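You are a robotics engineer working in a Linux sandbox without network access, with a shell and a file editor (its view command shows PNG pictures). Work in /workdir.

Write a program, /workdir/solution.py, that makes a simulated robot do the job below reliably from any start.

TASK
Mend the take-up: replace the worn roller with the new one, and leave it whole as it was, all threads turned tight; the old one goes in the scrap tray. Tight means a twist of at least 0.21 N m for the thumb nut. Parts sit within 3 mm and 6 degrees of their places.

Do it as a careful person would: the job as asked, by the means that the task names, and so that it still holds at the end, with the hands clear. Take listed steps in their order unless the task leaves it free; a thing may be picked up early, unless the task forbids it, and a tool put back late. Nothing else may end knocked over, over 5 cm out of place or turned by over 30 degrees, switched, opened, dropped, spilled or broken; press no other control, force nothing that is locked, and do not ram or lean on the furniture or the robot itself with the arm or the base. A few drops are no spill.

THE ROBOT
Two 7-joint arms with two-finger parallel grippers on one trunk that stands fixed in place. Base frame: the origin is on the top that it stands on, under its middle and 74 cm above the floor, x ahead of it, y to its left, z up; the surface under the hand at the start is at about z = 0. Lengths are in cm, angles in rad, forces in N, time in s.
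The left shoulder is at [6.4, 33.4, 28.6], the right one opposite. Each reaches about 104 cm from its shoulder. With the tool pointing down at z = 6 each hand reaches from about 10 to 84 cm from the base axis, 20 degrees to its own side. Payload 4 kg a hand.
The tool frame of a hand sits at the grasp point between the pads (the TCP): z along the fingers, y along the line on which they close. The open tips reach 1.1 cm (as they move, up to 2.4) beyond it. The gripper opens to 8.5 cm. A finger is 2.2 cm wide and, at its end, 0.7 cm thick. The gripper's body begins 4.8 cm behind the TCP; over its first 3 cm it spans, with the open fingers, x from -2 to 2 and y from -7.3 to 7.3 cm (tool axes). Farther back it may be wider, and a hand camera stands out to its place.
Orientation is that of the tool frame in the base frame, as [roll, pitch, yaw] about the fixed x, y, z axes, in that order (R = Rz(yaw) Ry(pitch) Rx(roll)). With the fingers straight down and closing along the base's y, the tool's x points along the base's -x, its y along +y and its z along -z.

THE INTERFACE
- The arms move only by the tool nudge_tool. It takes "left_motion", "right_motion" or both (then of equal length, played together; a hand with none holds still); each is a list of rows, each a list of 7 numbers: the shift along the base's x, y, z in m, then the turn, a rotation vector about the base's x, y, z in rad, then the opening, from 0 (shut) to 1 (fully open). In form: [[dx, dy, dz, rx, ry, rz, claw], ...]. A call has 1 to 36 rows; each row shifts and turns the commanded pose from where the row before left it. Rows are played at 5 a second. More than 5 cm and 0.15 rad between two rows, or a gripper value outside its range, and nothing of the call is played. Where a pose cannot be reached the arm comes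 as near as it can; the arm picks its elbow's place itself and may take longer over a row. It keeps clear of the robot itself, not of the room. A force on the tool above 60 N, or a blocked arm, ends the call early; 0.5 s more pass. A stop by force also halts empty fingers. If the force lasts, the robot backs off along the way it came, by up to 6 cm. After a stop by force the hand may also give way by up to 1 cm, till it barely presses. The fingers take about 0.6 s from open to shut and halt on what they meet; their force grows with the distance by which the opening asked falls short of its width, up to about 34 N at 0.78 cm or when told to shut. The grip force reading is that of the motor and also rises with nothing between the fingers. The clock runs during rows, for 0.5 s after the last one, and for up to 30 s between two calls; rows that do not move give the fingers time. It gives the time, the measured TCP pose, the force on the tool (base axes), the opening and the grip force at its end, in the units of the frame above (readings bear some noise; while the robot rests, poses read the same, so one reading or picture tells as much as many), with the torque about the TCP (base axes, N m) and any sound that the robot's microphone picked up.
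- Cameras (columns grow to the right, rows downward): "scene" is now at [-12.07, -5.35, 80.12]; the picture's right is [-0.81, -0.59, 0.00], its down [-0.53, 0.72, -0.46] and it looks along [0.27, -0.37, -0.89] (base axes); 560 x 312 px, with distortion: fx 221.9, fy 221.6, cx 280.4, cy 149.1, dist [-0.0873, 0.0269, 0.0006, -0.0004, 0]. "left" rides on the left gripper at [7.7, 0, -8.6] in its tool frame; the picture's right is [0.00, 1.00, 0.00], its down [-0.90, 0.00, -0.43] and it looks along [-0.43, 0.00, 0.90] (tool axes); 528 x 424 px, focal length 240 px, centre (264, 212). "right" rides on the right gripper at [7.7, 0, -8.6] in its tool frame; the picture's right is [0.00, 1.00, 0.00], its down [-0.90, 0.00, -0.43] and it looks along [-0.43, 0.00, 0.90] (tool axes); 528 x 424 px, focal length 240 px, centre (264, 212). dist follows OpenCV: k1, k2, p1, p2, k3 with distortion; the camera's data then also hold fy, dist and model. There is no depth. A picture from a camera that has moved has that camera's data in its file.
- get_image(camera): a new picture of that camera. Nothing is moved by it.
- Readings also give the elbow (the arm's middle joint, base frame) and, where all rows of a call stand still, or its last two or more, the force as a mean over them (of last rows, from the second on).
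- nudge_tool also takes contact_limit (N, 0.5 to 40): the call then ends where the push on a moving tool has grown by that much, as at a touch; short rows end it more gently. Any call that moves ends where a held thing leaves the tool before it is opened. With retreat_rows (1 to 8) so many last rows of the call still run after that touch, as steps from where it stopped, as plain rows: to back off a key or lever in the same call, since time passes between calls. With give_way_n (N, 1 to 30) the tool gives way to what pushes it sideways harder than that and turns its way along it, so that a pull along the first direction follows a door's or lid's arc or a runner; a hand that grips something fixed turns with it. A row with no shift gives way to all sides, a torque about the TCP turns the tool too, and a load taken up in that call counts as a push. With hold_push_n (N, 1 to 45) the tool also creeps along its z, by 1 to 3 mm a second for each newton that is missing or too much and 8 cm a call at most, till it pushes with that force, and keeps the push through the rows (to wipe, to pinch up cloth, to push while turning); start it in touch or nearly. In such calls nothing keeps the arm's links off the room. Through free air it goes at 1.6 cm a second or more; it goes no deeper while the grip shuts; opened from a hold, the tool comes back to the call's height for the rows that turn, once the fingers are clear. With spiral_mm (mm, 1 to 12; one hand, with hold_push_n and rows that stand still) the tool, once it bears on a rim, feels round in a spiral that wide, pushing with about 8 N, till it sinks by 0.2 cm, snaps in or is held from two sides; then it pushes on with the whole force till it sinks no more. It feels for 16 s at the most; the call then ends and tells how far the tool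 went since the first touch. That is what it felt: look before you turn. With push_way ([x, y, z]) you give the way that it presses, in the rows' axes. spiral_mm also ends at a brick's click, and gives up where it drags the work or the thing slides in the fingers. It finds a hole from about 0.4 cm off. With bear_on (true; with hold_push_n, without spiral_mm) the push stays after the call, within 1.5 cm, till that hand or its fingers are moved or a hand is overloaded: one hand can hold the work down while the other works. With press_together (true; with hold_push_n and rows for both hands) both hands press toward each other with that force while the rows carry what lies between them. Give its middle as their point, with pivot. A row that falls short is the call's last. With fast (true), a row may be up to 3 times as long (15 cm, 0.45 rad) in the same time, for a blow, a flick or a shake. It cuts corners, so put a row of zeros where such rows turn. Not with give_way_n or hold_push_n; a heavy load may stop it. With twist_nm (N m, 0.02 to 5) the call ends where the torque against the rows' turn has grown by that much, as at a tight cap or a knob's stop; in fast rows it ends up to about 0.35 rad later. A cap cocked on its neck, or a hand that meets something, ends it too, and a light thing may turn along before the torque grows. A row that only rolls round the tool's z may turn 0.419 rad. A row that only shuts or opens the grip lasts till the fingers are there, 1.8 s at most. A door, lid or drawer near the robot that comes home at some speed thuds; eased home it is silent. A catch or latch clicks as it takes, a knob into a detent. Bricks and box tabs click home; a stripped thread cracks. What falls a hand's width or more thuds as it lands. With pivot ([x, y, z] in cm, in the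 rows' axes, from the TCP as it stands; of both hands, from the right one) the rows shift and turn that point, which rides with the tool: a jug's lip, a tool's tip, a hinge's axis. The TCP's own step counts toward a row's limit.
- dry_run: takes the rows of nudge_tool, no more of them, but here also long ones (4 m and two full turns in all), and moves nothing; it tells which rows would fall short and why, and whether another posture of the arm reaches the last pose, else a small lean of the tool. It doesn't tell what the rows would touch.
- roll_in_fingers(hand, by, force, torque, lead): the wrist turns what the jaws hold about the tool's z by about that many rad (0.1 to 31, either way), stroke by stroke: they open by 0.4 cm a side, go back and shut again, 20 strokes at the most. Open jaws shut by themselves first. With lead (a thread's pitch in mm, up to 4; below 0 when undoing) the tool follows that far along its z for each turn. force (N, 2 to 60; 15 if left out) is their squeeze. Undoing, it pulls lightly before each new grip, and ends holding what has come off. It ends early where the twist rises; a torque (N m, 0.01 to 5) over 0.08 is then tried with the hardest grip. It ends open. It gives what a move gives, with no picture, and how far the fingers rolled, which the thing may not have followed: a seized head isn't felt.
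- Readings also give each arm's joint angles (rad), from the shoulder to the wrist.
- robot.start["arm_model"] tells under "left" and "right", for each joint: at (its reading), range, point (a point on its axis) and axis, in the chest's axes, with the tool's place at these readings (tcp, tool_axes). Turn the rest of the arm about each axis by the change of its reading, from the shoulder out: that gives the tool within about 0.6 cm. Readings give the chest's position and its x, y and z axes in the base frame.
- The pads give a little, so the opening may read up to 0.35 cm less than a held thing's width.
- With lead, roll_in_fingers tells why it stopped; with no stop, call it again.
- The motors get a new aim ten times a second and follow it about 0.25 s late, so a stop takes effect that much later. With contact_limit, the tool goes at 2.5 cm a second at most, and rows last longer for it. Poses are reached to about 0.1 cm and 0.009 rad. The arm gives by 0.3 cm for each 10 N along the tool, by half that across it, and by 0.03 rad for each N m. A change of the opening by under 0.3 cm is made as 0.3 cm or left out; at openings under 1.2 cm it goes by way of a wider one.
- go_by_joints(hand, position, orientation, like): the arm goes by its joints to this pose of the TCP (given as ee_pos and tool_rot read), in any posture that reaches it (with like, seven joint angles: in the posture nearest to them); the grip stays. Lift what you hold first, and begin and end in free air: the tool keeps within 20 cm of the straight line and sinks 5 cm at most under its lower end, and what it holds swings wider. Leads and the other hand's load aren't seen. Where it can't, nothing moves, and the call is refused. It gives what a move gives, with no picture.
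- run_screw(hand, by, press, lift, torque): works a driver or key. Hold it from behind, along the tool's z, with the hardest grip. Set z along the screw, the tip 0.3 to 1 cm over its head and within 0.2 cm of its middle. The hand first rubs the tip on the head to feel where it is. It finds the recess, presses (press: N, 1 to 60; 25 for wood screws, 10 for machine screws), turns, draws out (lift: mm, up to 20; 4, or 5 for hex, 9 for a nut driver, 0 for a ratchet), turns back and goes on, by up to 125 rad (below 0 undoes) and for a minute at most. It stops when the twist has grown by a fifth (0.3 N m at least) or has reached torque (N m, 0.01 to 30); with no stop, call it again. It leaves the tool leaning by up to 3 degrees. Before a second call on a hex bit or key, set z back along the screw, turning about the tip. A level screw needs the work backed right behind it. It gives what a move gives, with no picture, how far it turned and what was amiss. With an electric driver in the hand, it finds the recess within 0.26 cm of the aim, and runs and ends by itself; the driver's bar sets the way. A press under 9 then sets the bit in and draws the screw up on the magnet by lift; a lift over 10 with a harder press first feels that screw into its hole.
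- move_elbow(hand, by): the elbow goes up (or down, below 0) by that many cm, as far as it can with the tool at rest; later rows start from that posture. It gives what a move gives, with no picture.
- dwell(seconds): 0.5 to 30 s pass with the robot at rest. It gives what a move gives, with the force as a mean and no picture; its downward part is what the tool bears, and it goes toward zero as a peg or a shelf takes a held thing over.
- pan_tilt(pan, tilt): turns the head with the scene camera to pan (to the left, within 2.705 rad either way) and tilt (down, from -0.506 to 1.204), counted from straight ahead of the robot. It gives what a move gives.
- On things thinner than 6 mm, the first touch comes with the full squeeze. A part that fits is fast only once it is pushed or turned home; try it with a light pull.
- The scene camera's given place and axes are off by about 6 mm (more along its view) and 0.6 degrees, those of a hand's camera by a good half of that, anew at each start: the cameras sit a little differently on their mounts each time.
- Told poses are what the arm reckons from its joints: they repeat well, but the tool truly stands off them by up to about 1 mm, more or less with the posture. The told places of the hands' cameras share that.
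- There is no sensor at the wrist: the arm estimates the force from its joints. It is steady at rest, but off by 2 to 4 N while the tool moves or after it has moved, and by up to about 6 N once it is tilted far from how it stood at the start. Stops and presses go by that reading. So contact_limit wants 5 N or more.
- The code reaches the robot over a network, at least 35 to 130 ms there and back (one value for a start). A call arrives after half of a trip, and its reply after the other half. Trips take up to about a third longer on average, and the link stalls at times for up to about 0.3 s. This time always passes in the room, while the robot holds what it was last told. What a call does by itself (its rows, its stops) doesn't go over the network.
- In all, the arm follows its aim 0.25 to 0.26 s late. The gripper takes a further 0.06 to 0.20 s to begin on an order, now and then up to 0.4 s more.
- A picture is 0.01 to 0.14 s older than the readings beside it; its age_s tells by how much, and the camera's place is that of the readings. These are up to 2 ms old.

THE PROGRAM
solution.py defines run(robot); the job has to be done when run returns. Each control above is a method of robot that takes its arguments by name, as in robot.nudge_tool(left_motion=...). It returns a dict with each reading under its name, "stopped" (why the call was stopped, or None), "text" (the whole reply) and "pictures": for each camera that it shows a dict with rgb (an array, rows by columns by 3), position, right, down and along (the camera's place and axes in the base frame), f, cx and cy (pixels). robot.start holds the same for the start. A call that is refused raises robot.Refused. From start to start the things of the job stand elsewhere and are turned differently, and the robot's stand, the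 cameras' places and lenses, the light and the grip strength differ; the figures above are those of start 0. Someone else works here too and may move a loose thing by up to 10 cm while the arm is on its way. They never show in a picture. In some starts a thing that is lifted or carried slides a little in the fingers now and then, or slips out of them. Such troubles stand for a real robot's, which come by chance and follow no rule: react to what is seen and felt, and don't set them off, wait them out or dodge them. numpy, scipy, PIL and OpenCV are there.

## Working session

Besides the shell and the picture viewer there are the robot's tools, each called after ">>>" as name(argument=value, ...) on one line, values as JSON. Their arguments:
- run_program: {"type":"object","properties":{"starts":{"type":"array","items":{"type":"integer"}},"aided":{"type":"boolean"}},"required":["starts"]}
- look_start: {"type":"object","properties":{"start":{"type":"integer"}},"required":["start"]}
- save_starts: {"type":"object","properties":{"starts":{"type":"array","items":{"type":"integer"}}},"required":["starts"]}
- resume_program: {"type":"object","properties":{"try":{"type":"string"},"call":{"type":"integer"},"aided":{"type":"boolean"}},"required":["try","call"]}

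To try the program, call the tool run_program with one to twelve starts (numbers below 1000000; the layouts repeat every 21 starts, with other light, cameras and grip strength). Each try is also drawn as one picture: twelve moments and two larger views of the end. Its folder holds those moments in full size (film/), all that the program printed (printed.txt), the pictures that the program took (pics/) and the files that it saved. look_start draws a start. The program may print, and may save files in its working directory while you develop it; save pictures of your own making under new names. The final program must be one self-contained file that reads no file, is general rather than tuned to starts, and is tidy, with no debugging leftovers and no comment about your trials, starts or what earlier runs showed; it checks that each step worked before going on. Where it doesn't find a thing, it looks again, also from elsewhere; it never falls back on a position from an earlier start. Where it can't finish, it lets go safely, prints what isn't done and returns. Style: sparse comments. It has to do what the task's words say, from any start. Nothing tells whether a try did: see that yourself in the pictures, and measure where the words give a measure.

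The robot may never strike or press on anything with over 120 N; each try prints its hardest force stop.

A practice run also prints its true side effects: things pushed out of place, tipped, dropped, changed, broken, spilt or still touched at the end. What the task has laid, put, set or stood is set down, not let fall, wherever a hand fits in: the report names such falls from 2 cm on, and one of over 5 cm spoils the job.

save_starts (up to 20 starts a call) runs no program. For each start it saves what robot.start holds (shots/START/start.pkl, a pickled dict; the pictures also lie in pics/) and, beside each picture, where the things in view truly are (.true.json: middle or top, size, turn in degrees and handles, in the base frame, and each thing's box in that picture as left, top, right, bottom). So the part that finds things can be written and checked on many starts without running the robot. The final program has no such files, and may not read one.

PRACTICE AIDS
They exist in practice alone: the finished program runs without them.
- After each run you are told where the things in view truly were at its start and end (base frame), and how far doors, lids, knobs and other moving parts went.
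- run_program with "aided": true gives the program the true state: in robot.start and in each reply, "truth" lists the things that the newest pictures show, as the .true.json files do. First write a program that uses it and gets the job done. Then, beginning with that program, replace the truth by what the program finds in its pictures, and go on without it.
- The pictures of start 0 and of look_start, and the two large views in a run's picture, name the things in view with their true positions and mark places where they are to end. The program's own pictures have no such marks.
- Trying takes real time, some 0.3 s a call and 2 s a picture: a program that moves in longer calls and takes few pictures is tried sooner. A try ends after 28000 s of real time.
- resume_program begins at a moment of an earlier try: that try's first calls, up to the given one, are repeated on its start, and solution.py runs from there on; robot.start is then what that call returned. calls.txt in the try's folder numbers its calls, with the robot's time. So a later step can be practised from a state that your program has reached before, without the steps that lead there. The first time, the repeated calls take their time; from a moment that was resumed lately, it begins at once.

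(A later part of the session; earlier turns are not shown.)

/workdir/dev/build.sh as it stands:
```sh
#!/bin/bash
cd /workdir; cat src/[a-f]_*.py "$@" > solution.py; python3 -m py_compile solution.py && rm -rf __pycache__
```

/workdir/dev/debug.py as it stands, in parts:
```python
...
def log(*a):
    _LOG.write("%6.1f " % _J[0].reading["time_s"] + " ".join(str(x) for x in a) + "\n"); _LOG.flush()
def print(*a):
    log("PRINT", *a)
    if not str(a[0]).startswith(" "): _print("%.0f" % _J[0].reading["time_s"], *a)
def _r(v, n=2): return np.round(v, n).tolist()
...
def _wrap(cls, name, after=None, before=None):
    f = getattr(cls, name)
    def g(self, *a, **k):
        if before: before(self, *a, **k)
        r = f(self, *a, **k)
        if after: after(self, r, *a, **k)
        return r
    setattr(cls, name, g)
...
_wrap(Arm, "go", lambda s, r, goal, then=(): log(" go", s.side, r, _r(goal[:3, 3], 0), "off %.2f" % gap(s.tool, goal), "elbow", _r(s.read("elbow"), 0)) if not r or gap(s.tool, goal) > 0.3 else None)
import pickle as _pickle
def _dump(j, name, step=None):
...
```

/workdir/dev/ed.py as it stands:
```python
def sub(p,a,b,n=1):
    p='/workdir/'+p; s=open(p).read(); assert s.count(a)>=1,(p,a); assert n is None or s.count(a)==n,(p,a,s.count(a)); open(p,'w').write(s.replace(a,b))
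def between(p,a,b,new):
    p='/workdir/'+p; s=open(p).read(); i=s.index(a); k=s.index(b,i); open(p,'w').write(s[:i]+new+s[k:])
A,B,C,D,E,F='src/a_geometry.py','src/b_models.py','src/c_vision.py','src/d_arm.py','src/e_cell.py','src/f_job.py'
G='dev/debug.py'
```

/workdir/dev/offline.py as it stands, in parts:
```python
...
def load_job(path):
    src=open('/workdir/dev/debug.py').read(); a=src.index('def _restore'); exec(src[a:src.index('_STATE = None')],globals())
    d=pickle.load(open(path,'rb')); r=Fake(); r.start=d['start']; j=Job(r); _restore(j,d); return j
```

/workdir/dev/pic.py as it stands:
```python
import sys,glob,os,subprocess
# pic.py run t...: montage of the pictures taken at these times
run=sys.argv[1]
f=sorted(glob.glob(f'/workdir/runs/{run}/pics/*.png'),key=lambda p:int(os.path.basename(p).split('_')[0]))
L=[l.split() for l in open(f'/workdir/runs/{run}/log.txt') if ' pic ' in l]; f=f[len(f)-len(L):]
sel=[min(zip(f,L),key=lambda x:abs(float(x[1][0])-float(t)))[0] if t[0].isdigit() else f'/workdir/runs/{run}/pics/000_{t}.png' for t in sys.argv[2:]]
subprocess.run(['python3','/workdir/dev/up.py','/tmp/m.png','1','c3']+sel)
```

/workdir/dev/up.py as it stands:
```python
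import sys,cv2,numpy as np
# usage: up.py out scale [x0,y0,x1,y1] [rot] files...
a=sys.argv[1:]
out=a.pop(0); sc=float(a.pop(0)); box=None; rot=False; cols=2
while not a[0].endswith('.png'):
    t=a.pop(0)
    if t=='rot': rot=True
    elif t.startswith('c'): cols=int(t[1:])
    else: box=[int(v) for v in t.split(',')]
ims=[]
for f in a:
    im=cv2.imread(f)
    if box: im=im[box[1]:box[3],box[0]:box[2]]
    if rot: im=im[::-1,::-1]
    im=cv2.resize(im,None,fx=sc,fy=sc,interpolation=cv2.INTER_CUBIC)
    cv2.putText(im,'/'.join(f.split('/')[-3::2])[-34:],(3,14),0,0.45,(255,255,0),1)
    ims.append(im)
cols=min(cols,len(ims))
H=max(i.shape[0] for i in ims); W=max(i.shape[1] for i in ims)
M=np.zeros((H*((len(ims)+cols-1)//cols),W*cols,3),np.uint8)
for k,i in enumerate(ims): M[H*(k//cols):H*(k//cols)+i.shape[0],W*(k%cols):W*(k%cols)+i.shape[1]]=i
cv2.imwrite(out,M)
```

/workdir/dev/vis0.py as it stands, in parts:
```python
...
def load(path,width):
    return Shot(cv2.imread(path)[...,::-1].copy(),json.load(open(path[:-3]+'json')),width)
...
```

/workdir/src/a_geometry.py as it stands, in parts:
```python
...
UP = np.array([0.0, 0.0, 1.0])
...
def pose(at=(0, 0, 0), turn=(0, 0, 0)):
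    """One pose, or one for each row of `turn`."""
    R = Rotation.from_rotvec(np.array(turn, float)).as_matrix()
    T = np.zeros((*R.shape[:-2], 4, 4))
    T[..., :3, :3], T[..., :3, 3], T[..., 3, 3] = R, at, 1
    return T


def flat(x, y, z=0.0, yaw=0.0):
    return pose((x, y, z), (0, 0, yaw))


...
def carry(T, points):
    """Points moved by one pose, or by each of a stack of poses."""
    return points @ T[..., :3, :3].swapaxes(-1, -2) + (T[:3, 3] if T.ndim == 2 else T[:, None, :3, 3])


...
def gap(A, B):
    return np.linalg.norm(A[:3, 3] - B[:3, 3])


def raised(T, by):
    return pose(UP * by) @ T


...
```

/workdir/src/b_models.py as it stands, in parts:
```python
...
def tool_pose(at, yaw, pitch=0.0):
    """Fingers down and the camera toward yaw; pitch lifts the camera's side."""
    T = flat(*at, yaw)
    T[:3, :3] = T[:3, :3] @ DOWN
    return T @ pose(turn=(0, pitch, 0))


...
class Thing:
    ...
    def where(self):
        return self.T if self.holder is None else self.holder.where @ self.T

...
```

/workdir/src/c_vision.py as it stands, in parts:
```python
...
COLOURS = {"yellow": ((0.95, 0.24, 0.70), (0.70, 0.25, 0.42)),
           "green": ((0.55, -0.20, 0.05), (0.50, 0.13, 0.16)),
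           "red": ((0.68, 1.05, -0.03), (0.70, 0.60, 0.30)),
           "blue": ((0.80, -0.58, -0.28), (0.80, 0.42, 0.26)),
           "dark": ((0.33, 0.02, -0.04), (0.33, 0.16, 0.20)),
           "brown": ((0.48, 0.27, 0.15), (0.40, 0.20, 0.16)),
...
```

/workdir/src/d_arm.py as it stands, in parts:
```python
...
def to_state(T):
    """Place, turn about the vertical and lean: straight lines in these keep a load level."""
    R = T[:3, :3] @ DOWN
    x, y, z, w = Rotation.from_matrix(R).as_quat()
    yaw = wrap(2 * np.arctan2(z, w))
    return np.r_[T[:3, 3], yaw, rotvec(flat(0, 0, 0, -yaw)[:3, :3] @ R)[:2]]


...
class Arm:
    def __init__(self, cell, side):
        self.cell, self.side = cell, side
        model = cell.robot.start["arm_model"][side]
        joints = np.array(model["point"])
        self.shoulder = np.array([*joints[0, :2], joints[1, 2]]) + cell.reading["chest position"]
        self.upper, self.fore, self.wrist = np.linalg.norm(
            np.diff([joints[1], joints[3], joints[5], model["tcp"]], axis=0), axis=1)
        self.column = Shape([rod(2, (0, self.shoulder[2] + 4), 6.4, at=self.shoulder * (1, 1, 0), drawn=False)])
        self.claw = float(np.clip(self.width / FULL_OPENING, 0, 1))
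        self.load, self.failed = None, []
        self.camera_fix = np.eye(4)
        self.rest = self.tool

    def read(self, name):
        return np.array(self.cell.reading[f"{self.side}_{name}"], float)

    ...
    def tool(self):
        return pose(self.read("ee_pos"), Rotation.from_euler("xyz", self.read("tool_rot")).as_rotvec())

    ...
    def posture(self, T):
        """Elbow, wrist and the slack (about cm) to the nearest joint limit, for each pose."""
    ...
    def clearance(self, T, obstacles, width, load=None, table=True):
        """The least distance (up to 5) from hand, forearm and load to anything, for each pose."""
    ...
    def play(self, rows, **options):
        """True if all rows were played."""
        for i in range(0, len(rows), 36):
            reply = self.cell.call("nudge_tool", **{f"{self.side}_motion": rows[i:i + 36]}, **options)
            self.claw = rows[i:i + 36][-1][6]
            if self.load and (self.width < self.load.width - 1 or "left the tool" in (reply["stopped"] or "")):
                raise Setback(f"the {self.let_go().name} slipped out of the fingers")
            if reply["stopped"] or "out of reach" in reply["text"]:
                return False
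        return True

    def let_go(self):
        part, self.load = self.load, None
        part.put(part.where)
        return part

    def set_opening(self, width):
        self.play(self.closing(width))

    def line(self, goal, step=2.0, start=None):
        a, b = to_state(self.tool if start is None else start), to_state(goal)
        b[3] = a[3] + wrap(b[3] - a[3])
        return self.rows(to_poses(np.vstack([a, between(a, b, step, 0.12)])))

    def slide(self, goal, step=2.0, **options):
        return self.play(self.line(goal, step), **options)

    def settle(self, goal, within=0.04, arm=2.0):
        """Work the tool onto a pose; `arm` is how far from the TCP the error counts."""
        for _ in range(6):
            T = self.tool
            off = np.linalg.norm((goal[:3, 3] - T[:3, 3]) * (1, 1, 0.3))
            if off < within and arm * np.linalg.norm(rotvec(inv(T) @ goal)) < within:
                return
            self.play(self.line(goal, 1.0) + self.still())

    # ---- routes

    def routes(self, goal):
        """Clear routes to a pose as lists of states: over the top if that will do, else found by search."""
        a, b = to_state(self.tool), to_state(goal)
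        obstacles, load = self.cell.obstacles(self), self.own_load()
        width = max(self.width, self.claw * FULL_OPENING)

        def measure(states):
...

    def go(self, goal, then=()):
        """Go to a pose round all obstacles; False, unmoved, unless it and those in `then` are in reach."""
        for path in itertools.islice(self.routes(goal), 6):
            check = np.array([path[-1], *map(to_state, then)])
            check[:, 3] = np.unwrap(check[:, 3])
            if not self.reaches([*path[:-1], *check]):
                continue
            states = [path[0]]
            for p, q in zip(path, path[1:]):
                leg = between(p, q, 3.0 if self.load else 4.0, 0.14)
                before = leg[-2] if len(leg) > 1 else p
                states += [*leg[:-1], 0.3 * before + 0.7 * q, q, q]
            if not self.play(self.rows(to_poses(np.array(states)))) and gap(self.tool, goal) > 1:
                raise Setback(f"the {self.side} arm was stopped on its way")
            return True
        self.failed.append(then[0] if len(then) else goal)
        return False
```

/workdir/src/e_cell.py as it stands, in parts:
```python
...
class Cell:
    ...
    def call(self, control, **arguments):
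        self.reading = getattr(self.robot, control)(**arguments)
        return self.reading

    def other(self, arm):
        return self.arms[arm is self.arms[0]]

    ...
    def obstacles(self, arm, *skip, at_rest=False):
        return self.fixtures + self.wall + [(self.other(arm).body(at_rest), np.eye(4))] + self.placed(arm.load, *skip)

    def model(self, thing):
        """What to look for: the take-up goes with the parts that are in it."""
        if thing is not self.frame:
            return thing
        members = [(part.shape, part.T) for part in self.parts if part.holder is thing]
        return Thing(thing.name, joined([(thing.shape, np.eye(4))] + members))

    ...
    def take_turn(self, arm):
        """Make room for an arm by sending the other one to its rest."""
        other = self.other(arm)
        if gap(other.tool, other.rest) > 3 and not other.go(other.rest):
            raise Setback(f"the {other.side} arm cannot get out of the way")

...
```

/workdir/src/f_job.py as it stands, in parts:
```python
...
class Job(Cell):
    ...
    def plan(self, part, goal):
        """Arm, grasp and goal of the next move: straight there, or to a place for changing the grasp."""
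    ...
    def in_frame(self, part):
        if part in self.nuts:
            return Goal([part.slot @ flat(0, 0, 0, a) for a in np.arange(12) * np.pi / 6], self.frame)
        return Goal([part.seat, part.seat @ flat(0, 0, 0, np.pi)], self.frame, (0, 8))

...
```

```bash
cd /workdir; for s in 44 47 48 49 51 52 53 54; do echo $s; awk '/STEP 10/{f=1} f' runs/035_start$s/log.txt | grep " yaw L\|torque\|STEP" | sed 's/stopped in row.*torque/torque/' | cut -c1-110 | awk '{printf "%s | ", $0} END {print ""}' | sed 's/screw the [a-z]* thumb nut on tight//g; s/  */ /g' | cut -c1-1100; done
```

```text
44
 677.0 STEP 10 call 349 | 858.5 call 453 torque grew by the amount asked; the commanded pose is now th [] | 862.9 yaw L0.82 16 z 12.42 [(-103.0, 12.4)] | 868.4 yaw L0.85 -7 z 12.41 [(-125.0, 12.4)] | 873.7 yaw L0.83 -8 z 12.4 [(-126.0, 12.4)] | 878.9 yaw L0.80 -9 z 12.42 [(-127.0, 12.4)] | 881.9 STEP 11 call 469 | 1017.1 call 530 torque grew by the amount asked; the commanded pose is now th [] | 1023.9 yaw L0.82 7 z 12.43 [(-22.0, 12.4)] | 1031.4 yaw L0.80 16 z 12.43 [(-56.0, 12.4)] | 1039.1 yaw L0.83 15 z 12.4 [(-58.0, 12.4)] | 1047.0 yaw L0.84 14 z 12.41 [(-59.0, 12.4)] | 
47
 709.6 STEP 10 call 367 | 784.4 call 411 torque grew by the amount asked; the commanded pose is now th [] | 849.0 call 431 torque grew by the amount asked; the commanded pose is now th [] | 856.0 yaw L0.82 -3 z 12.42 [(-116.0, 12.4)] | 863.3 yaw L0.82 -21 z 12.4 [(-131.0, 12.4)] | 870.7 yaw L0.82 -22 z 12.4 [(-133.0, 12.4)] | 879.1 yaw L0.82 22 z 12.4 [(-135.0, 12.4)] | 881.4 STEP 11 call 447 | 940.1 call 486 torque grew by the amount asked; the commanded pose is now th [] | 1061.2 call 540 torque grew by the amount asked; the commanded pose is now th [] | 1066.8 yaw L0.83 15 z 12.45 [(130.0, 12.5)]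 | 1072.3 yaw L0.84 -7 z 12.48 [(63.0, 12.4)] | 1077.6 yaw L0.85 15 z 12.43 [(-5.0, 12.4)] | 1083.1 yaw L0.85 -7 z 12.43 [(-72.0, 12.4)] | 1088.4 yaw L0.84 20 z 12.42 [(-91.0, 12.4)] | 1093.9 yaw L0.84 16 z 12.42 [(-94.0, 12.4)] | 1099.3 yaw L0.84 15 z 12.4 [(-95.0, 12.4)] | 
48
 677.0 STEP 10 call 348 | 786.4 call 405 torque grew by the amount asked; the commanded pose is now th [] | 796.5 call 409 torque grew by the amount asked; the commanded pose is now th [] | 820.7 call 417 torque grew by the amount asked; the commanded pose is now th [] | 828.9 yaw L0.82 -7 z 12.4 [(72.0, 12.4)] | 836.2 yaw L0.81 17 z 12.39 [(51.0, 12.4)] | 844.0 yaw L0.83 16 z 12.37 [(50.0, 12.4)] | 851.3 yaw L0.81 16 z 12.38 [(50.0, 12.4)] | 853.8 STEP 11 call 433 | 950.4 call 491 torque grew by the amount asked; the commanded pose is now th [] | 979.4 call 505 torque grew by the amount asked; the commanded pose is now th [] | 999.6 call 515 torque grew by the amount asked; the commanded pose is now th [] | 1015.6 call 523 torque grew by the amount asked; the commanded pose is now th [] | 1020.1 yaw L0.80 0 z 12.53 [(-56.0, 12.6)] | 1026.1 yaw L0.79 22 z 12.51 [(-124.0, 12.6)] | 1032.5 yaw L0.79 0 z 12.56 [(168.0, 12.5)] | 1039.0 yaw L0.80 -22 z 12.53 [(101.0, 12.5)] | 1045.1 yaw L0.81 0 z 12.43 [(34.0, 12.5)] | 1051.2 yaw L0.81 22 z 12.51 [(-34.0, 12.5)] | 1056.8 yaw L0.81 1 z 12.4
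49
 651.4 STEP 10 call 346 | 803.8 call 415 torque grew by the amount asked; the commanded pose is now th [] | 810.5 yaw L0.83 17 z 12.4 [(43.0, 12.4)] | 817.6 yaw L0.83 17 z 12.39 [(42.0, 12.4)] | 825.1 yaw L0.82 17 z 12.39 [(42.0, 12.4)] | 827.3 STEP 11 call 427 | 1016.5 call 525 torque grew by the amount asked; the commanded pose is now th [] | 1020.3 yaw L0.84 21 z 12.41 [(1.0, 12.4)] | 1025.4 yaw L0.83 21 z 12.43 [(0.0, 12.4)] | 1030.9 yaw L0.83 21 z 12.39 [(0.0, 12.4)] | 
51
 721.2 STEP 10 call 344 | 829.1 call 397 torque grew by the amount asked; the commanded pose is now th [] | 850.3 call 405 torque grew by the amount asked; the commanded pose is now th [] | 858.7 yaw L0.67 -1 z 12.55 [(10.0, 12.5)] | 867.2 yaw L0.63 -22 z 12.49 [(-148.0, 12.4)] | 875.8 yaw L0.83 0 z 12.43 [(55.0, 12.4)] | 884.7 yaw L0.85 -8 z 12.47 [(47.0, 12.4)] | 892.3 yaw L0.74 -8 z 12.41 [(46.0, 12.4)] | 895.5 STEP 11 call 425 | 1237.5 call 585 torque grew by the amount asked; the commanded pose is now th [] | 1245.9 yaw L0.84 9 z 12.49 [(-116.0, 12.4)] | 1253.6 yaw L0.84 -14 z 12.43 [(87.0, 12.4)] | 1261.3 yaw L0.85 21 z 12.43 [(74.0, 12.4)] | 1268.9 yaw L0.84 21 z 12.4 [(73.0, 12.4)] | 1276.5 yaw L0.83 17 z 12.39 [(73.0, 12.4)] | 
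52
 643.1 STEP 10 call 340 | 770.9 call 401 torque grew by the amount asked; the commanded pose is now th [] | 776.1 yaw L0.84 -7 z 12.53 [(6.0, 12.5)] | 784.3 yaw L0.82 14 z 12.51 [(-152.0, 12.5)] | 792.4 yaw L0.81 -8 z 12.43 [(50.0, 12.4)] | 800.4 yaw L0.81 13 z 12.42 [(-65.0, 12.4)] | 808.2 yaw L0.81 13 z 12.42 [(-65.0, 12.4)] | 816.1 yaw L0.81 12 z 12.43 [(-66.0, 12.4)] | 818.4 STEP 11 call 425 | 938.9 call 497 torque grew by the amount asked; the commanded pose is now th [] | 963.0 call 509 torque grew by the amount asked; the commanded pose is now th [] | 967.7 yaw L0.80 0 z 12.6 [(-32.0, 12.5)] | 973.8 yaw L0.81 21 z 12.55 [(-100.0, 12.5)] | 979.1 yaw L0.80 -4 z 12.57 [(-168.0, 12.5)] | 984.3 yaw L0.81 18 z 12.51 [(125.0, 12.5)] | 989.5 yaw L0.81 -1 z 12.54 [(57.0, 12.5)] | 995.1 yaw L0.80 18 z 12.47 [(-10.0, 12.4)] | 1000.5 yaw L0.81 -1 z 12.49 [(-78.0, 12.4)] | 1005.9 yaw L0.82 -12 z 12.41 [(-129.0, 12.4)] | 1011.4 yaw L0.84 -14 z 12.42 [(-135.0, 12.4)] | 1016.6 yaw L0.81 -14 z 12.45 [(-135.0, 12.4)] | 
53
 711.2 STEP 10 call 355 | 889.4 call 431 torque grew by the amount asked; the commanded pose is now th [] | 896.0 yaw L0.81 -16 z 12.38 [(158.0, 12.4)] | 904.3 yaw L0.76 16 z 12.42 [(146.0, 12.4)] | 912.9 yaw L0.76 15 z 12.4 [(145.0, 12.4)] | 921.8 yaw L0.79 14 z 12.37 [(144.0, 12.4)] | 924.7 STEP 11 call 447 | 1067.9 call 508 torque grew by the amount asked; the commanded pose is now th [] | 1075.2 yaw L0.80 -1 z 12.43 [(85.0, 12.4)] | 1084.5 yaw L0.80 22 z 12.39 [(63.0, 12.4)] | 1092.8 yaw L0.82 21 z 12.4 [(62.0, 12.4)] | 1101.8 yaw L0.82 21 z 12.41 [(61.0, 12.4)] | 
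54
 743.6 STEP 10 call 378 | 891.4 call 446 torque grew by the amount asked; the commanded pose is now th [] | 899.1 yaw L0.80 21 z 12.41 [(169.0, 12.4)] | 907.2 yaw L0.81 18 z 12.4 [(168.0, 12.4)] | 914.7 yaw L0.81 17 z 12.41 [(167.0, 12.4)] | 917.7 STEP 11 call 458 | 982.8 call 503 torque grew by the amount asked; the commanded pose is now th [] | 1031.3 call 519 torque grew by the amount asked; the commanded pose is now th [] | 1042.0 call 523 torque grew by the amount asked; the commanded pose is now th [] | 1048.7 yaw L0.82 -1 z 12.59 [(145.0, 12.5)] | 1056.8 yaw L0.83 21 z 12.46 [(-12.0, 12.5)] | 1064.4 yaw L0.82 -1 z 12.48 [(-170.0, 12.4)] | 1073.5 yaw L0.83 20 z 12.4 [(77.0, 12.4)] | 1081.2 yaw L0.81 20 z 12.38 [(76.0, 12.4)] | 1088.8 yaw L0.82 17 z 12.4 [(76.0, 12.4)] | 
```

```bash
cd /workdir; export OMP_NUM_THREADS=1 OPENBLAS_NUM_THREADS=1; cat > /tmp/t1.py <<'E'
exec(open('/workdir/dev/offline.py').read())
j=load_job('runs/035_start54/trouble255.pkl')
part=j.new
arm,grasp,stop=j.plan(part,j.in_frame(part))
print(arm.side, [ (t.name,t.where[:3,3].round(1).tolist()) for t in j.things], j.arms[1].tool[:3,3], j.arms[1].rest[:3,3])
T=part.where@grasp; B=T@pose(-8*UP)
for X in (T,B):
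    print(to_state(X).round(2), arm.posture(X[None])[2], [arm.clearance(X[None],[o],part.width+2.2).round(1)[0] for o in j.obstacles(arm)])
arm.claw=(part.width+2.2)/8.5
t=time.time(); r=list(itertools.islice(arm.routes(B),2)); print(len(r),time.time()-t)
for dz in range(0,30,3):
    X=raised(B,dz); print(dz, arm.posture(X[None])[2].round(1), arm.clearance(X[None],j.obstacles(arm),6).round(1))
print(to_state(arm.tool).round(2))
E
python /tmp/t1.py
```

```text
left [('leaflet', [45.5, -8.1, -0.0]), ('take-up', [14.1, -17.8, -0.0]), ('scrap tray', [47.2, -38.9, -0.0]), ('new roller', [28.0, -42.0, 2.1]), ('worn roller', [47.3, -39.0, 2.4]), ('steel roller', [16.0, 2.0, 2.1]), ('bridge bar', [34.0, -19.9, 0.6]), ('first thumb nut', [30.0, -28.1, 1.1]), ('second thumb nut', [24.2, -8.1, 1.1])] [ 48.78 -66.82  38.01] [ 48.69 -66.87  38.  ]
[ 28.02 -41.68   3.77  -3.14   0.21   0.  ] [0.40416267] [np.float64(1.2), np.float64(1.2), np.float64(1.2), np.float64(1.2), np.float64(1.2), np.float64(1.2), np.float64(1.2), np.float64(1.2), np.float64(1.1), np.float64(1.2), np.float64(1.2), np.float64(1.2), np.float64(1.2), np.float64(1.2)]
[ 28.01 -40.02  11.6   -3.14   0.21   0.  ] [0.94868055] [np.float64(5.0), np.float64(5.0), np.float64(5.0), np.float64(5.0), np.float64(-0.8), np.float64(5.0), np.float64(5.0), np.float64(5.0), np.float64(5.0), np.float64(5.0), np.float64(5.0), np.float64(5.0), np.float64(5.0), np.float64(5.0)]
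0 0.013309955596923828
0 [0.9] [-0.8]
3 [0.3] [-2.3]
6 [-0.4] [-3.2]
9 [-1.3] [-3.9]
12 [-2.2] [-4.]
15 [-3.3] [-4.2]
18 [-4.5] [-4.7]
21 [-5.7] [-4.9]
24 [-7.1] [-6.1]
27 [-8.6] [-6.4]
[41.57 -6.2  38.   -1.05  0.    0.  ]
```

```bash
cd /workdir; export OMP_NUM_THREADS=1 OPENBLAS_NUM_THREADS=1; cat > /tmp/t2.py <<'E'
exec(open('/workdir/dev/offline.py').read())
j=load_job('runs/035_start54/trouble255.pkl')
for a in j.arms: print(a.read('elbow'), a.posture(a.tool[None])[0].round(1), a.read('joint angles'), a.wrist, a.upper, a.fore)
for d in sorted(glob.glob('runs/035_start*')):
    out=[]
    for k in range(12):
        try: j.reading=pickle.load(open(f'{d}/state{k}.pkl','rb'))['reading']
        except Exception: continue
        out.append([np.linalg.norm(a.read('elbow')-a.posture(a.tool[None])[0][0]) for a in j.arms])
    out=np.array(out).round(0).astype(int); print(d[5:],out[:,0].tolist(),out[:,1].tolist())
E
python /tmp/t2.py; cat /tmp/l1.txt /tmp/l2.txt; ls /tmp/like_*
```

```text
[17.2  13.02 63.9 ] [[20.6 16.8 64.6]] [ 1.087  0.567  0.562  0.901 -0.29   1.74   0.396] 30.950008077543373 42.07890445341941 31.43650903010702
[ 31.29 -42.    60.99] [[ 24.5 -47.7  63.4]] [-0.311  0.677  0.948  0.822 -0.557  1.838  0.449] 30.950006462034867 42.082628244918354 31.44754521421346
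035_start44 [1, 1, 4, 17, 18, 14, 3, 9, 8, 8, 7, 4] [7, 7, 0, 4, 4, 4, 4, 9, 7, 7, 7, 7]
035_start45 [1, 1, 5, 12, 15, 3, 9, 8] [1, 1, 11, 0, 0, 0, 0, 17]
035_start46 [1, 1, 3, 7, 1, 2, 7, 3, 6, 5, 4, 9] [2, 2, 9, 0, 0, 0, 0, 8, 2, 2, 2, 2]
035_start47 [0, 0, 5, 4, 4, 9, 8, 8, 8, 8, 8, 14] [0, 0, 9, 1, 1, 1, 1, 17, 4, 4, 4, 4]
035_start48 [0, 0, 3, 13, 1, 9, 10, 6, 11, 12, 4, 14] [15, 15, 2, 5, 5, 5, 5, 6, 2, 2, 2, 2]
035_start49 [2, 2, 2, 13, 21, 6, 7, 6, 6, 0, 11, 11] [0, 0, 14, 3, 3, 3, 3, 17, 4, 4, 4, 4]
035_start51 [1, 1, 5, 17, 5, 11, 3, 6, 7, 4, 3, 9] [2, 2, 9, 0, 0, 0, 0, 1, 8, 8, 8, 8]
035_start52 [1, 1, 4, 6, 0, 17, 3, 5, 5, 4, 5, 8] [6, 6, 5, 3, 3, 3, 3, 14, 2, 2, 2, 2]
035_start53 [1, 1, 5, 11, 3, 4, 9, 5, 8, 4, 3, 9] [2, 2, 12, 1, 1, 1, 1, 2, 1, 1, 1, 1]
035_start54 [1, 1, 4, 3, 5, 5, 4, 5, 5, 5, 5, 9] [2, 2, 9, 2, 2, 2, 2, 1, 6, 6, 6, 6]
035_start55 [1, 1, 3, 15, 16, 8, 1, 7, 8, 7, 3, 8] [3, 3, 13, 2, 2, 2, 2, 2, 1, 13, 13, 13]
035_start56 [1, 1] [30, 30]
/tmp/like_035_start55.pkl
```

```bash
cd /workdir; cat > /tmp/e1.py <<'E'
exec(open('dev/ed.py').read())
between(D,'    def go(self, goal, then=()):','            check = np.array','''    def travel(self, goal, then=()):
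        for path in itertools.islice(self.routes(goal), 6):
''')
sub(D,'''            return True
        self.failed.append(then[0] if len(then) else goal)
        return False
''','''            return True
        return False

    def untwist(self):
        """If the shoulder has wound itself up, swing it back, high up and close in; True if that was done."""
        x, y, _ = carry(self.tool, -self.wrist * UP) - self.shoulder
        if abs(self.sense * self.read("joint angles")[0] - np.arctan2(y, x)) < 1.3:
            return False
        for bearing in np.arctan2(y, x) + np.array([0, -0.4, 0.4, -0.8, 0.8]):
            spot = flat(*self.shoulder[:2], 0, bearing) @ tool_pose((33, 0, 40), 0)
            if self.travel(spot):
                with contextlib.suppress(self.cell.robot.Refused):
                    self.cell.call("go_by_joints", hand=self.side, position=self.read("ee_pos").tolist(),
                                   orientation=self.read("tool_rot").tolist(),
                                   like=[self.sense * float(bearing), 0, 0, 1.6, 0, 1.5, 0])
                    return True
        return False

    def go(self, goal, then=()):
        """Go to a pose round all obstacles; False unless it and those in `then` are in reach."""
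        if self.travel(goal, then) or (self.untwist() and self.travel(goal, then)):
            return True
        self.failed.append(then[0] if len(then) else goal)
        return False

    def retire(self):
        """Go to the rest pose and put the elbow up; False if there is no way there."""
        self.untwist()
        if gap(self.tool, self.rest) > 3 and not self.go(self.rest):
            return False
        if np.linalg.norm(self.read("elbow") - self.posture(self.tool[None])[0]) > 4:
            with contextlib.suppress(self.cell.robot.Refused):
                self.cell.call("move_elbow", hand=self.side, by=20)
        return True
''')
sub(D,'''        self.column = Shape''','''        self.sense = round(model["axis"][0][2])
        self.column = Shape''')
sub(E,'''        if gap(other.tool, other.rest) > 3 and not other.go(other.rest):
''','''        if not (other.retire() or (arm.retire() and other.retire())):
''')
sub(G,'import pickle as _pickle','''_wrap(Arm, "untwist", lambda s, r: r and log("UNTWIST", s.side, _r(s.read("joint angles")), _r(s.tool[:3, 3], 0)))
_wrap(Arm, "retire", lambda s, r: log(" retire", s.side, r, _r(s.read("joint angles")), _r(s.read("elbow") - s.posture(s.tool[None])[0][0], 0)))
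import pickle as _pickle''')
E
python /tmp/e1.py; cat > /tmp/stop.py <<'E'
_s2 = Job.steps
def _short(self):
    for k, x in enumerate(_s2(self)):
        if k < _N: yield x
Job.steps = _short
E
(echo "_N = 3"; cat /tmp/stop.py) > /tmp/stop3.py; dev/build.sh dev/debug.py /tmp/stop3.py
```

```text
(no output)
```

>>> run_program(starts=[56,48], aided=true)

```text
start 56: the program ran to its end; ended at 242 s after 95 calls; force stops 0; side effects: none; picture: runs/036_start56/film.png
truly, at the start (base frame, cm): take-up frame middle [11.6, -16.1, 6.5], turned -13.0 degrees; new roller middle [35.3, -47.3, 2.1], turned -24.0 degrees; steel roller middle [11.6, -16.1, 7.9], turned -13.0 degrees; bridge bar middle [11.6, -16.1, 10.7], turned -13.0 degrees; thumb nut middle [4.3, -14.4, 12.4], turned -13.0 degrees; thumb nut middle [18.9, -17.9, 12.4], turned -13.0 degrees; scrap tray top [47.2, -39.0, 0.4], turned -45.0 degrees; take-up leaflet middle [31.9, -6.3, 13.3], turned -45.0 degrees; scrap tray middle [47.2, -39.0, 1.4], turned -45.0 degrees
truly, at the end (base frame, cm): take-up frame middle [11.6, -16.1, 6.5], turned -13.0 degrees; new roller middle [35.3, -47.3, 2.1], turned -24.0 degrees; steel roller middle [11.6, -16.1, 7.9], turned -13.0 degrees; bridge bar middle [11.6, -16.1, 10.7], turned -13.0 degrees; thumb nut middle [4.3, -14.4, 12.4], turned -13.0 degrees; thumb nut middle [36.1, -29.9, 1.1], turned 26.0 degrees; worn roller middle [11.6, -16.1, 3.7], turned -13.0 degrees; scrap tray top [47.2, -39.0, 0.4], turned -45.0 degrees; take-up leaflet middle [31.9, -6.3, 13.3], turned -45.0 degrees; scrap tray middle [47.2, -39.0, 1.4], turned -45.0 degrees
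236 The take-up is mended.

start 48: the program ran to its end; ended at 273 s after 130 calls; force stops 0; side effects: none; picture: runs/036_start48/film.png
truly, at the start (base frame, cm): take-up frame middle [12.8, -19.1, 6.5], turned -56.0 degrees; new roller middle [20.9, -42.7, 2.1], turned -65.0 degrees; steel roller middle [12.8, -19.1, 7.9], turned -56.0 degrees; bridge bar middle [12.8, -19.1, 10.7], turned -56.0 degrees; thumb nut middle [8.6, -12.9, 12.4], turned -56.0 degrees; thumb nut middle [17.0, -25.3, 12.4], turned -56.0 degrees; worn roller middle [12.8, -19.1, 3.7], turned -56.0 degrees; scrap tray top [47.2, -39.0, 0.4], turned -45.0 degrees; scrap tray middle [47.2, -39.0, 1.4], turned -45.0 degrees; take-up leaflet middle [51.6, -18.4, 13.3], turned -48.0 degrees
truly, at the end (base frame, cm): take-up frame middle [12.8, -19.1, 6.5], turned -56.0 degrees; new roller middle [20.9, -42.7, 2.1], turned -65.0 degrees; steel roller middle [12.8, -19.1, 7.9], turned -56.0 degrees; bridge bar middle [12.8, -19.1, 10.7], turned -56.0 degrees; thumb nut middle [8.6, -12.9, 12.4], turned -56.0 degrees; thumb nut middle [38.0, -26.1, 1.1], turned 152.0 degrees; worn roller middle [12.8, -19.1, 3.7], turned -56.0 degrees; scrap tray top [47.2, -39.0, 0.4], turned -45.0 degrees; take-up leaflet middle [51.6, -18.4, 13.3], turned -48.0 degrees; scrap tray middle [47.2, -39.0, 1.4], turned -45.0 degrees
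268 The take-up is mended.
```

```bash
cd /workdir; grep -h "UNTWIST\|retire\|dry\| call [0-9]* \(.*\)\['\|STEP" runs/036_start56/log.txt runs/036_start48/log.txt | uniq -f 1 | cut -c1-260; grep -n "go_by\|move_elbow" runs/036_start*/calls.txt | cut -c1-200; ls /tmp/like_*
```

```text
   0.0 STEP 0 find the things call 0
   0.0 STEP 1 take a close look at them call 0
  41.6 UNTWIST right [-0.23, 0.03, -0.04, 1.53, 0.0, 1.58, 0.01] [38.0, -39.0, 40.0]
  44.0  retire right True [-0.43, 0.6, 0.17, 0.8, -0.09, 1.76, 0.02] [1.0, 1.0, -0.0]
  78.5  retire left True [0.91, 0.61, 0.4, 0.8, -0.23, 1.76, -0.1] [-2.0, -3.0, -0.0]
 102.5 STEP 2 take off the first thumb nut call 41
 115.6  retire right True [-0.48, 0.59, 0.06, 0.81, -0.03, 1.74, -0.0] [-0.0, 0.0, -0.0]
   0.0 STEP 0 find the things call 0
   0.0 STEP 1 take a close look at them call 0
  36.1  retire right True [-0.37, 0.6, 0.5, 0.83, -0.27, 1.76, 0.21] [3.0, 3.0, -1.0]
  62.4  retire left True [1.01, 0.56, 0.39, 0.89, -0.2, 1.72, 1.38] [-2.0, -2.0, -0.0]
  85.8 STEP 2 take off the first thumb nut call 37
 104.9  retire right True [-0.51, 0.58, 0.16, 0.83, -0.08, 1.74, 0.1] [1.0, 1.0, 0.0]
runs/036_start48/calls.txt:3:3 36.1 s move_elbow
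runs/036_start48/calls.txt:40:40 104.9 s move_elbow
runs/036_start56/calls.txt:3:3 41.6 s go_by_joints
/tmp/like_032_start23.pkl
/tmp/like_032_start24.pkl
/tmp/like_032_start25.pkl
/tmp/like_032_start26.pkl
/tmp/like_032_start27.pkl
/tmp/like_035_start44.pkl
/tmp/like_035_start45.pkl
/tmp/like_035_start46.pkl
/tmp/like_035_start47.pkl
/tmp/like_035_start48.pkl
/tmp/like_035_start55.pkl
```

```bash
cd /workdir; export OMP_NUM_THREADS=1 OPENBLAS_NUM_THREADS=1; sleep 420; cat > /tmp/t3.py <<'E'
import pickle,glob,numpy as np,collections
D=[x for f in glob.glob('/tmp/like_*.pkl') for x in pickle.load(open(f,'rb'))]
print(len(glob.glob('/tmp/like_*.pkl')))
g=collections.defaultdict(list)
for kind,name,p,tm,dist,l,outline,n,cols,px in D: g[(name.replace('first ','').replace('second ',''),kind,dist<30)].append((l,outline,p,tm))
for k in sorted(g):
    v=np.array([x[:2] for x in g[k]]); q=[0,1,5,50] if k[1]!='neg' else [50,95,99,100]
    w=sorted(g[k],reverse=k[1]=='neg')[0]
    print(k,len(v),'L',np.percentile(v[:,0],q).round(2),'outline',np.percentile(v[:,1],q).round(2),w[2][5:16],w[3])
E
python /tmp/t3.py
```

```text
27
('bridge bar', 'bench', np.True_) 100 L [0.22 0.39 0.87 0.96] outline [0.38 0.39 0.9  0.96] 032_start35 489.2
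('bridge bar', 'home', np.False_) 4 L [0.85 0.85 0.86 0.89] outline [0.85 0.85 0.86 0.89] 032_start35 63.3
('bridge bar', 'home', np.True_) 674 L [0.   0.77 0.85 0.94] outline [0.33 0.81 0.87 0.95] 033_start36 899.6
('bridge bar', 'neg', np.False_) 55 L [0. 0. 0. 0.] outline [0.32 0.43 0.5  0.55] 033_start21 736.6
('bridge bar', 'neg', np.True_) 326 L [0.   0.34 0.43 0.5 ] outline [0.34 0.47 0.54 0.55] 032_start31 661.9
('new roller', 'bench', np.True_) 126 L [0.51 0.57 0.64 0.9 ] outline [0.51 0.57 0.64 0.9 ] 032_start24 518.7
('new roller', 'home', np.False_) 69 L [0.6  0.72 0.83 0.89] outline [0.81 0.82 0.84 0.89] 035_start51 1028.1
('new roller', 'home', np.True_) 366 L [0.   0.11 0.8  0.88] outline [0.45 0.7  0.8  0.88] 035_start55 1769.2
('new roller', 'neg', np.False_) 8 L [0. 0. 0. 0.] outline [0.32 0.44 0.44 0.44] 033_start22 588.2
('new roller', 'neg', np.True_) 79 L [0.18 0.3  0.36 0.36] outline [0.31 0.4  0.56 0.8 ] 032_start31 547.0
('steel roller', 'bench', np.False_) 122 L [0.07 0.35 0.46 0.76] outline [0.56 0.63 0.7  0.82] 035_start55 1319.7
('steel roller', 'bench', np.True_) 211 L [0.29 0.37 0.45 0.83] outline [0.43 0.66 0.75 0.86] 032_start24 473.0
('steel roller', 'home', np.False_) 6 L [0.72 0.73 0.74 0.86] outline [0.72 0.73 0.74 0.86] 035_start51 1022.9
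('steel roller', 'home', np.True_) 710 L [0.14 0.45 0.62 0.84] outline [0.62 0.7  0.77 0.86] 032_start23 941.9
('steel roller', 'neg', np.False_) 37 L [0.32 0.53 0.63 0.64] outline [0.51 0.62 0.65 0.65] 035_start55 1024.0
('steel roller', 'neg', np.True_) 185 L [0.3  0.43 0.56 0.69] outline [0.46 0.59 0.69 0.7 ] 035_start55 1758.1
('thumb nut', 'bench', np.True_) 238 L [0.67 0.76 0.79 0.86] outline [0.72 0.76 0.8  0.86] 035_start44 547.7
('thumb nut', 'home', np.False_) 4 L [0.84 0.85 0.85 0.91] outline [0.84 0.85 0.85 0.91] 032_start32 63.5
('thumb nut', 'home', np.True_) 610 L [0.2  0.34 0.77 0.84] outline [0.61 0.76 0.78 0.84] 032_start25 93.7
('thumb nut', 'neg', np.False_) 56 L [0.16 0.57 0.59 0.59] outline [0.45 0.59 0.62 0.62] 035_start55 712.2
('thumb nut', 'neg', np.True_) 778 L [0.04 0.31 0.51 0.59] outline [0.4  0.54 0.58 0.71] 032_start28 585.2
('worn roller', 'bench', np.True_) 85 L [0.41 0.48 0.57 0.83] outline [0.41 0.48 0.57 0.83] 032_start28 502.3
('worn roller', 'home', np.False_) 19 L [0.61 0.61 0.64 0.85] outline [0.74 0.75 0.79 0.85] 033_start21 446.1
('worn roller', 'home', np.True_) 205 L [0.   0.1  0.61 0.85] outline [0.61 0.63 0.79 0.85] 032_start23 362.4
('worn roller', 'neg', np.False_) 24 L [0. 0. 0. 0.] outline [0.27 0.4  0.44 0.44] 032_start35 457.4
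('worn roller', 'neg', np.True_) 46 L [0.   0.02 0.21 0.34] outline [0.26 0.39 0.73 0.78] 035_start55 537.5
```

```bash
cd /workdir; export OMP_NUM_THREADS=1 OPENBLAS_NUM_THREADS=1; cat > /tmp/t4.py <<'E'
exec(open('/workdir/dev/offline.py').read())
import collections
D=[x for f in glob.glob('/tmp/like_*.pkl') for x in pickle.load(open(f,'rb')) if x[1]=='steel roller']
rng=np.random.default_rng(0)
D=[x for x in D if x[0]!='home' or rng.random()<0.4]
out=[]
for kind,name,p,tm,dist,l,outline,n,cols,px in D:
    rgb=cv2.imread(p)[...,::-1]
    smooth = cv2.GaussianBlur(rgb.astype(np.float32), (0, 0), 0.8) + 4
    light = smooth.mean(2); raw=light
    plain = (np.ptp(smooth, axis=2) < 0.3 * light) & (light >= np.percentile(light, 40))
    r, g, b = (smooth / np.median(smooth[plain] if plain.any() else smooth[0], 0)).transpose(2, 0, 1)
    light = (r + g + b) / 3
    tint = np.dstack([light, (r - g) / light, (g - b) / light])
    grad=cv2.morphologyEx(np.log(light), cv2.MORPH_GRADIENT, np.ones((7, 7)))
    top=light/cv2.morphologyEx(light, cv2.MORPH_OPEN, np.ones((55, 55)))-1
    F=np.dstack([tint,grad,top,raw])[px[:,1],px[:,0]]
    out.append((kind,p,tm,dist,outline,cols,F))
pickle.dump(out,open('/tmp/steel.pkl','wb'))
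E
python /tmp/t4.py; cat > /tmp/t5.py <<'E'
exec(open('/workdir/dev/offline.py').read())
D=pickle.load(open('/tmp/steel.pkl','rb'))
def ev(name,f,cream=None):
    res={}
    for kind,p,tm,dist,outline,cols,F in D:
        sh=np.clip(f(F[cols=='shiny']),-1,1); m,s=COLOURS['cream']
        cr=np.clip((cream or (lambda F:3-3*np.linalg.norm((F[:,:3]-m)/s,axis=1)))(F[cols=='cream']),-1,1)
        v=np.r_[sh,cr]
        if len(v): res.setdefault(kind,[]).append((outline*min(1,0.8+0.8*v.mean()),sh.mean() if len(sh) else 0,cr.mean() if len(cr) else 0,p[5:16],tm,dist))
    print(name)
    for k,v in res.items():
        a=np.array([x[:3] for x in v]); q=[0,1,5,20,50] if k!='neg' else [50,80,95,99,100]
        print('  ',k,len(a),'L',np.percentile(a[:,0],q).round(2),'shiny',np.percentile(a[:,1],q).round(2),'cream',np.percentile(a[:,2],q).round(2),[(x[3],x[4]) for x in sorted(v,reverse=k=='neg')[:3]])
old=lambda F:F[:,3]/0.1-2
ev('old',old)
hue=lambda F,w:3-3*np.linalg.norm(F[:,1:3],axis=1)/w
for w in(0.2,0.3):
    ev(f'neutral {w}',lambda F:np.minimum(old(F),hue(F,w)))
    ev(f'glare+neutral {w}',lambda F:np.minimum(np.maximum(old(F),F[:,4]/0.06-2),hue(F,w)))
E
python /tmp/t5.py
```

```text
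old
   home 285 L [0.14 0.4  0.57 0.75 0.84] shiny [-0.5  -0.31  0.07  0.35  0.6 ] cream [-0.88 -0.69 -0.54 -0.32 -0.11] [('032_start23', 941.9), ('032_start23', 944.5), ('035_start53', 759.0)]
   bench 354 L [0.07 0.35 0.45 0.68 0.82] shiny [-0.44 -0.34 -0.16  0.04  0.34] cream [-0.89 -0.88 -0.82 -0.32  0.33] [('035_start55', 1319.7), ('032_start24', 473.0), ('035_start55', 651.1)]
   neg 234 L [0.31 0.37 0.48 0.61 0.69] shiny [0.   0.16 0.47 1.   1.  ] cream [-0.65 -0.24  0.06  0.25  0.28] [('035_start55', 1758.1), ('035_start55', 1024.0), ('035_start55', 1222.6)]
neutral 0.2
   home 285 L [0.05 0.21 0.31 0.54 0.8 ] shiny [-1.   -1.   -1.   -0.45  0.31] cream [-0.88 -0.69 -0.54 -0.32 -0.11] [('032_start23', 944.5), ('032_start23', 941.9), ('035_start48', 390.2)]
   bench 354 L [0.07 0.35 0.45 0.68 0.82] shiny [-0.45 -0.34 -0.16  0.03  0.34] cream [-0.89 -0.88 -0.82 -0.32  0.33] [('035_start55', 1319.7), ('032_start24', 473.0), ('035_start55', 651.1)]
   neg 234 L [0.17 0.29 0.37 0.52 0.55] shiny [-0.46 -0.02  0.21  0.43  1.  ] cream [-0.65 -0.24  0.06  0.25  0.28] [('033_start22', 631.1), ('033_start22', 635.1), ('033_start37', 611.3)]
glare+neutral 0.2
   home 285 L [0.05 0.21 0.32 0.55 0.83] shiny [-1.   -1.   -1.   -0.39  0.57] cream [-0.88 -0.69 -0.54 -0.32 -0.11] [('032_start23', 944.5), ('032_start23', 941.9), ('035_start48', 390.2)]
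   bench 354 L [0.07 0.57 0.71 0.79 0.85] shiny [-0.38  0.    0.34  0.72  0.88] cream [-0.89 -0.88 -0.82 -0.32  0.33] [('035_start55', 1319.7), ('032_start24', 473.0), ('035_start44', 555.1)]
   neg 234 L [0.25 0.39 0.47 0.55 0.58] shiny [-0.13  0.88  0.95  0.97  1.  ] cream [-0.65 -0.24  0.06  0.25  0.28] [('032_start33', 427.4), ('033_start22', 631.1), ('032_start33', 432.7)]
neutral 0.3
   home 285 L [0.08 0.22 0.35 0.58 0.81] shiny [-1.   -1.   -0.96 -0.26  0.37] cream [-0.88 -0.69 -0.54 -0.32 -0.11] [('032_start23', 944.5), ('032_start23', 941.9), ('035_start54', 769.0)]
   bench 354 L [0.07 0.35 0.45 0.68 0.82] shiny [-0.44 -0.34 -0.16  0.04  0.34] cream [-0.89 -0.88 -0.82 -0.32  0.33] [('035_start55', 1319.7), ('032_start24', 473.0), ('035_start55', 651.1)]
   neg 234 L [0.22 0.33 0.39 0.52 0.57] shiny [-0.26  0.02  0.23  0.44  1.  ] cream [-0.65 -0.24  0.06  0.25  0.28] [('033_start22', 631.1), ('033_start22', 635.1), ('033_start37', 611.3)]
glare+neutral 0.3
   home 285 L [0.08 0.22 0.35 0.61 0.84] shiny [-1.   -1.   -0.96 -0.18  0.65] cream [-0.88 -0.69 -0.54 -0.32 -0.11] [('032_start23', 944.5), ('032_start23', 941.9), ('035_start54', 769.0)]
   bench 354 L [0.07 0.57 0.71 0.79 0.85] shiny [-0.37  0.    0.34  0.72  0.89] cream [-0.89 -0.88 -0.82 -0.32  0.33] [('035_start55', 1319.7), ('032_start24', 473.0), ('035_start44', 555.1)]
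   neg 234 L [0.34 0.44 0.52 0.55 0.58] shiny [0.38 0.9  0.96 0.99 1.  ] cream [-0.65 -0.24  0.06  0.25  0.28] [('032_start33', 427.4), ('033_start22', 631.1), ('032_start33', 432.7)]
```

```bash
cd /workdir; export OMP_NUM_THREADS=1 OPENBLAS_NUM_THREADS=1; sed -i '/^ev(.old/,$d' /tmp/t5.py; cat >> /tmp/t5.py <<'E'
hue=lambda F,w:3-3*np.linalg.norm(F[:,1:3],axis=1)/w
sg=lambda F,c:3-3*np.linalg.norm((F[:,:3]-COLOURS[c][0])/COLOURS[c][1],axis=1)
glare=lambda F,w=0.2,t=0.06:np.minimum(F[:,4]/t-2,hue(F,w))
ev('glare',lambda F:np.maximum(old(F),glare(F)))
ev('glare notblue',lambda F:np.minimum(np.maximum(old(F),glare(F)),-sg(F,'blue')))
ev('glare notblue cream',lambda F:np.minimum(np.maximum(old(F),glare(F)),-sg(F,'blue')),lambda F:np.maximum(sg(F,'cream'),glare(F)))
ev('glare.1 notblue cream',lambda F:np.minimum(np.maximum(old(F),glare(F,.15,.1)),-sg(F,'blue')),lambda F:np.maximum(sg(F,'cream'),glare(F,.15,.1)))
ev('clip notblue',lambda F:np.minimum(np.maximum(old(F),np.minimum(glare(F),(F[:,5]-225)/15)),-sg(F,'blue')))
ev('clip notblue cream',lambda F:np.minimum(np.maximum(old(F),np.minimum(glare(F),(F[:,5]-225)/15)),-sg(F,'blue')),lambda F:np.maximum(sg(F,'cream'),np.minimum(glare(F),(F[:,5]-225)/15)))
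E
python /tmp/t5.py;  python dev/pic.py 032_start24 473 518.7; cp /tmp/m.png /tmp/m1.png; python dev/pic.py 035_start44 555.1; cp /tmp/m.png /tmp/m2.png;  python dev/pic.py 032_start28 502.3 585.2; cp /tmp/m.png /tmp/m3.png; python - <<'E'
import cv2,numpy as np
I=[cv2.imread(f'/tmp/m{i}.png')[:424] for i in(1,2,3)]
cv2.imwrite('/tmp/m.png',np.vstack([np.hstack([I[0][:,:1056],I[1][:,:528]]),np.hstack([I[2][:,:1056],0*I[1][:,:528]])]))
E
```

```text
glare
   home 285 L [0.14 0.42 0.66 0.79 0.86] shiny [-0.22  0.    0.19  0.65  0.91] cream [-0.88 -0.69 -0.54 -0.32 -0.11] [('032_start23', 941.9), ('032_start23', 944.5), ('035_start54', 769.0)]
   bench 354 L [0.07 0.57 0.71 0.79 0.85] shiny [-0.37  0.    0.34  0.73  0.88] cream [-0.89 -0.88 -0.82 -0.32  0.33] [('035_start55', 1319.7), ('032_start24', 473.0), ('035_start44', 555.1)]
   neg 234 L [0.37 0.44 0.51 0.62 0.69] shiny [0.26 0.91 0.97 1.   1.  ] cream [-0.65 -0.24  0.06  0.25  0.28] [('035_start55', 1758.1), ('035_start55', 1222.6), ('035_start55', 1024.0)]
glare notblue
   home 285 L [0.14 0.42 0.66 0.79 0.86] shiny [-0.23  0.    0.17  0.65  0.91] cream [-0.88 -0.69 -0.54 -0.32 -0.11] [('032_start23', 941.9), ('032_start23', 944.5), ('035_start54', 769.0)]
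   bench 354 L [0.07 0.57 0.71 0.79 0.85] shiny [-0.37  0.    0.34  0.73  0.88] cream [-0.89 -0.88 -0.82 -0.32  0.33] [('035_start55', 1319.7), ('032_start24', 473.0), ('035_start44', 555.1)]
   neg 234 L [0.32 0.43 0.5  0.56 0.69] shiny [0.21 0.91 0.97 1.   1.  ] cream [-0.65 -0.24  0.06  0.25  0.28] [('035_start55', 1758.1), ('032_start33', 427.4), ('033_start22', 631.1)]
glare notblue cream
   home 285 L [0.25 0.67 0.75 0.81 0.86] shiny [-0.23  0.    0.17  0.65  0.91] cream [-0.73 -0.16  0.11  0.32  0.58] [('032_start23', 944.5), ('032_start23', 941.9), ('032_start34', 656.9)]
   bench 354 L [0.43 0.63 0.72 0.79 0.85] shiny [-0.37  0.    0.34  0.73  0.88] cream [0.05 0.42 0.62 0.77 0.87] [('032_start24', 473.0), ('035_start55', 651.1), ('035_start44', 555.1)]
   neg 234 L [0.35 0.45 0.52 0.6  0.69] shiny [0.21 0.91 0.97 1.   1.  ] cream [-0.24  0.74  0.91  0.97  0.99] [('035_start55', 1758.1), ('035_start55', 1585.6), ('032_start27', 491.0)]
glare.1 notblue cream
   home 285 L [0.22 0.57 0.72 0.81 0.86] shiny [-0.3  -0.12  0.12  0.56  0.82] cream [-0.81 -0.45 -0.16  0.08  0.31] [('032_start23', 944.5), ('032_start23', 941.9), ('035_start54', 769.0)]
   bench 354 L [0.43 0.63 0.72 0.79 0.85] shiny [-0.41  0.    0.26  0.67  0.84] cream [-0.07  0.09  0.43  0.64  0.8 ] [('032_start24', 473.0), ('035_start55', 651.1), ('035_start44', 555.1)]
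   neg 234 L [0.31 0.43 0.51 0.58 0.69] shiny [0.06 0.84 0.95 1.   1.  ] cream [-0.38  0.58  0.86  0.93  0.96] [('035_start55', 1758.1), ('035_start55', 1585.6), ('032_start27', 491.0)]
clip notblue
   home 285 L [0.14 0.39 0.6  0.76 0.84] shiny [-0.54 -0.24  0.09  0.4   0.66] cream [-0.88 -0.69 -0.54 -0.32 -0.11] [('032_start23', 941.9), ('032_start23', 944.5), ('035_start53', 759.0)]
   bench 354 L [0.07 0.55 0.7  0.78 0.85] shiny [-0.38 -0.16  0.01  0.41  0.71] cream [-0.89 -0.88 -0.82 -0.32  0.33] [('035_start55', 1319.7), ('032_start24', 473.0), ('033_start29', 499.7)]
   neg 234 L [0.26 0.37 0.47 0.56 0.69] shiny [-0.15  0.24  0.57  1.    1.  ] cream [-0.65 -0.24  0.06  0.25  0.28] [('035_start55', 1758.1), ('033_start22', 631.1), ('035_start55', 1761.1)]
clip notblue cream
   home 285 L [0.14 0.39 0.62 0.76 0.84] shiny [-0.54 -0.24  0.09  0.4   0.66] cream [-0.88 -0.63 -0.53 -0.31 -0.09] [('032_start23', 941.9), ('032_start23', 944.5), ('035_start53', 759.0)]
   bench 354 L [0.43 0.6  0.71 0.79 0.85] shiny [-0.38 -0.16  0.01  0.41  0.71] cream [-0.56 -0.17  0.25  0.48  0.66] [('032_start24', 473.0), ('035_start44', 555.1), ('035_start55', 651.1)]
   neg 234 L [0.26 0.38 0.47 0.56 0.69] shiny [-0.15  0.24  0.57  1.    1.  ] cream [-0.61 -0.14  0.27  0.42  0.5 ] [('035_start55', 1758.1), ('033_start22', 631.1), ('035_start55', 1761.1)]
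```

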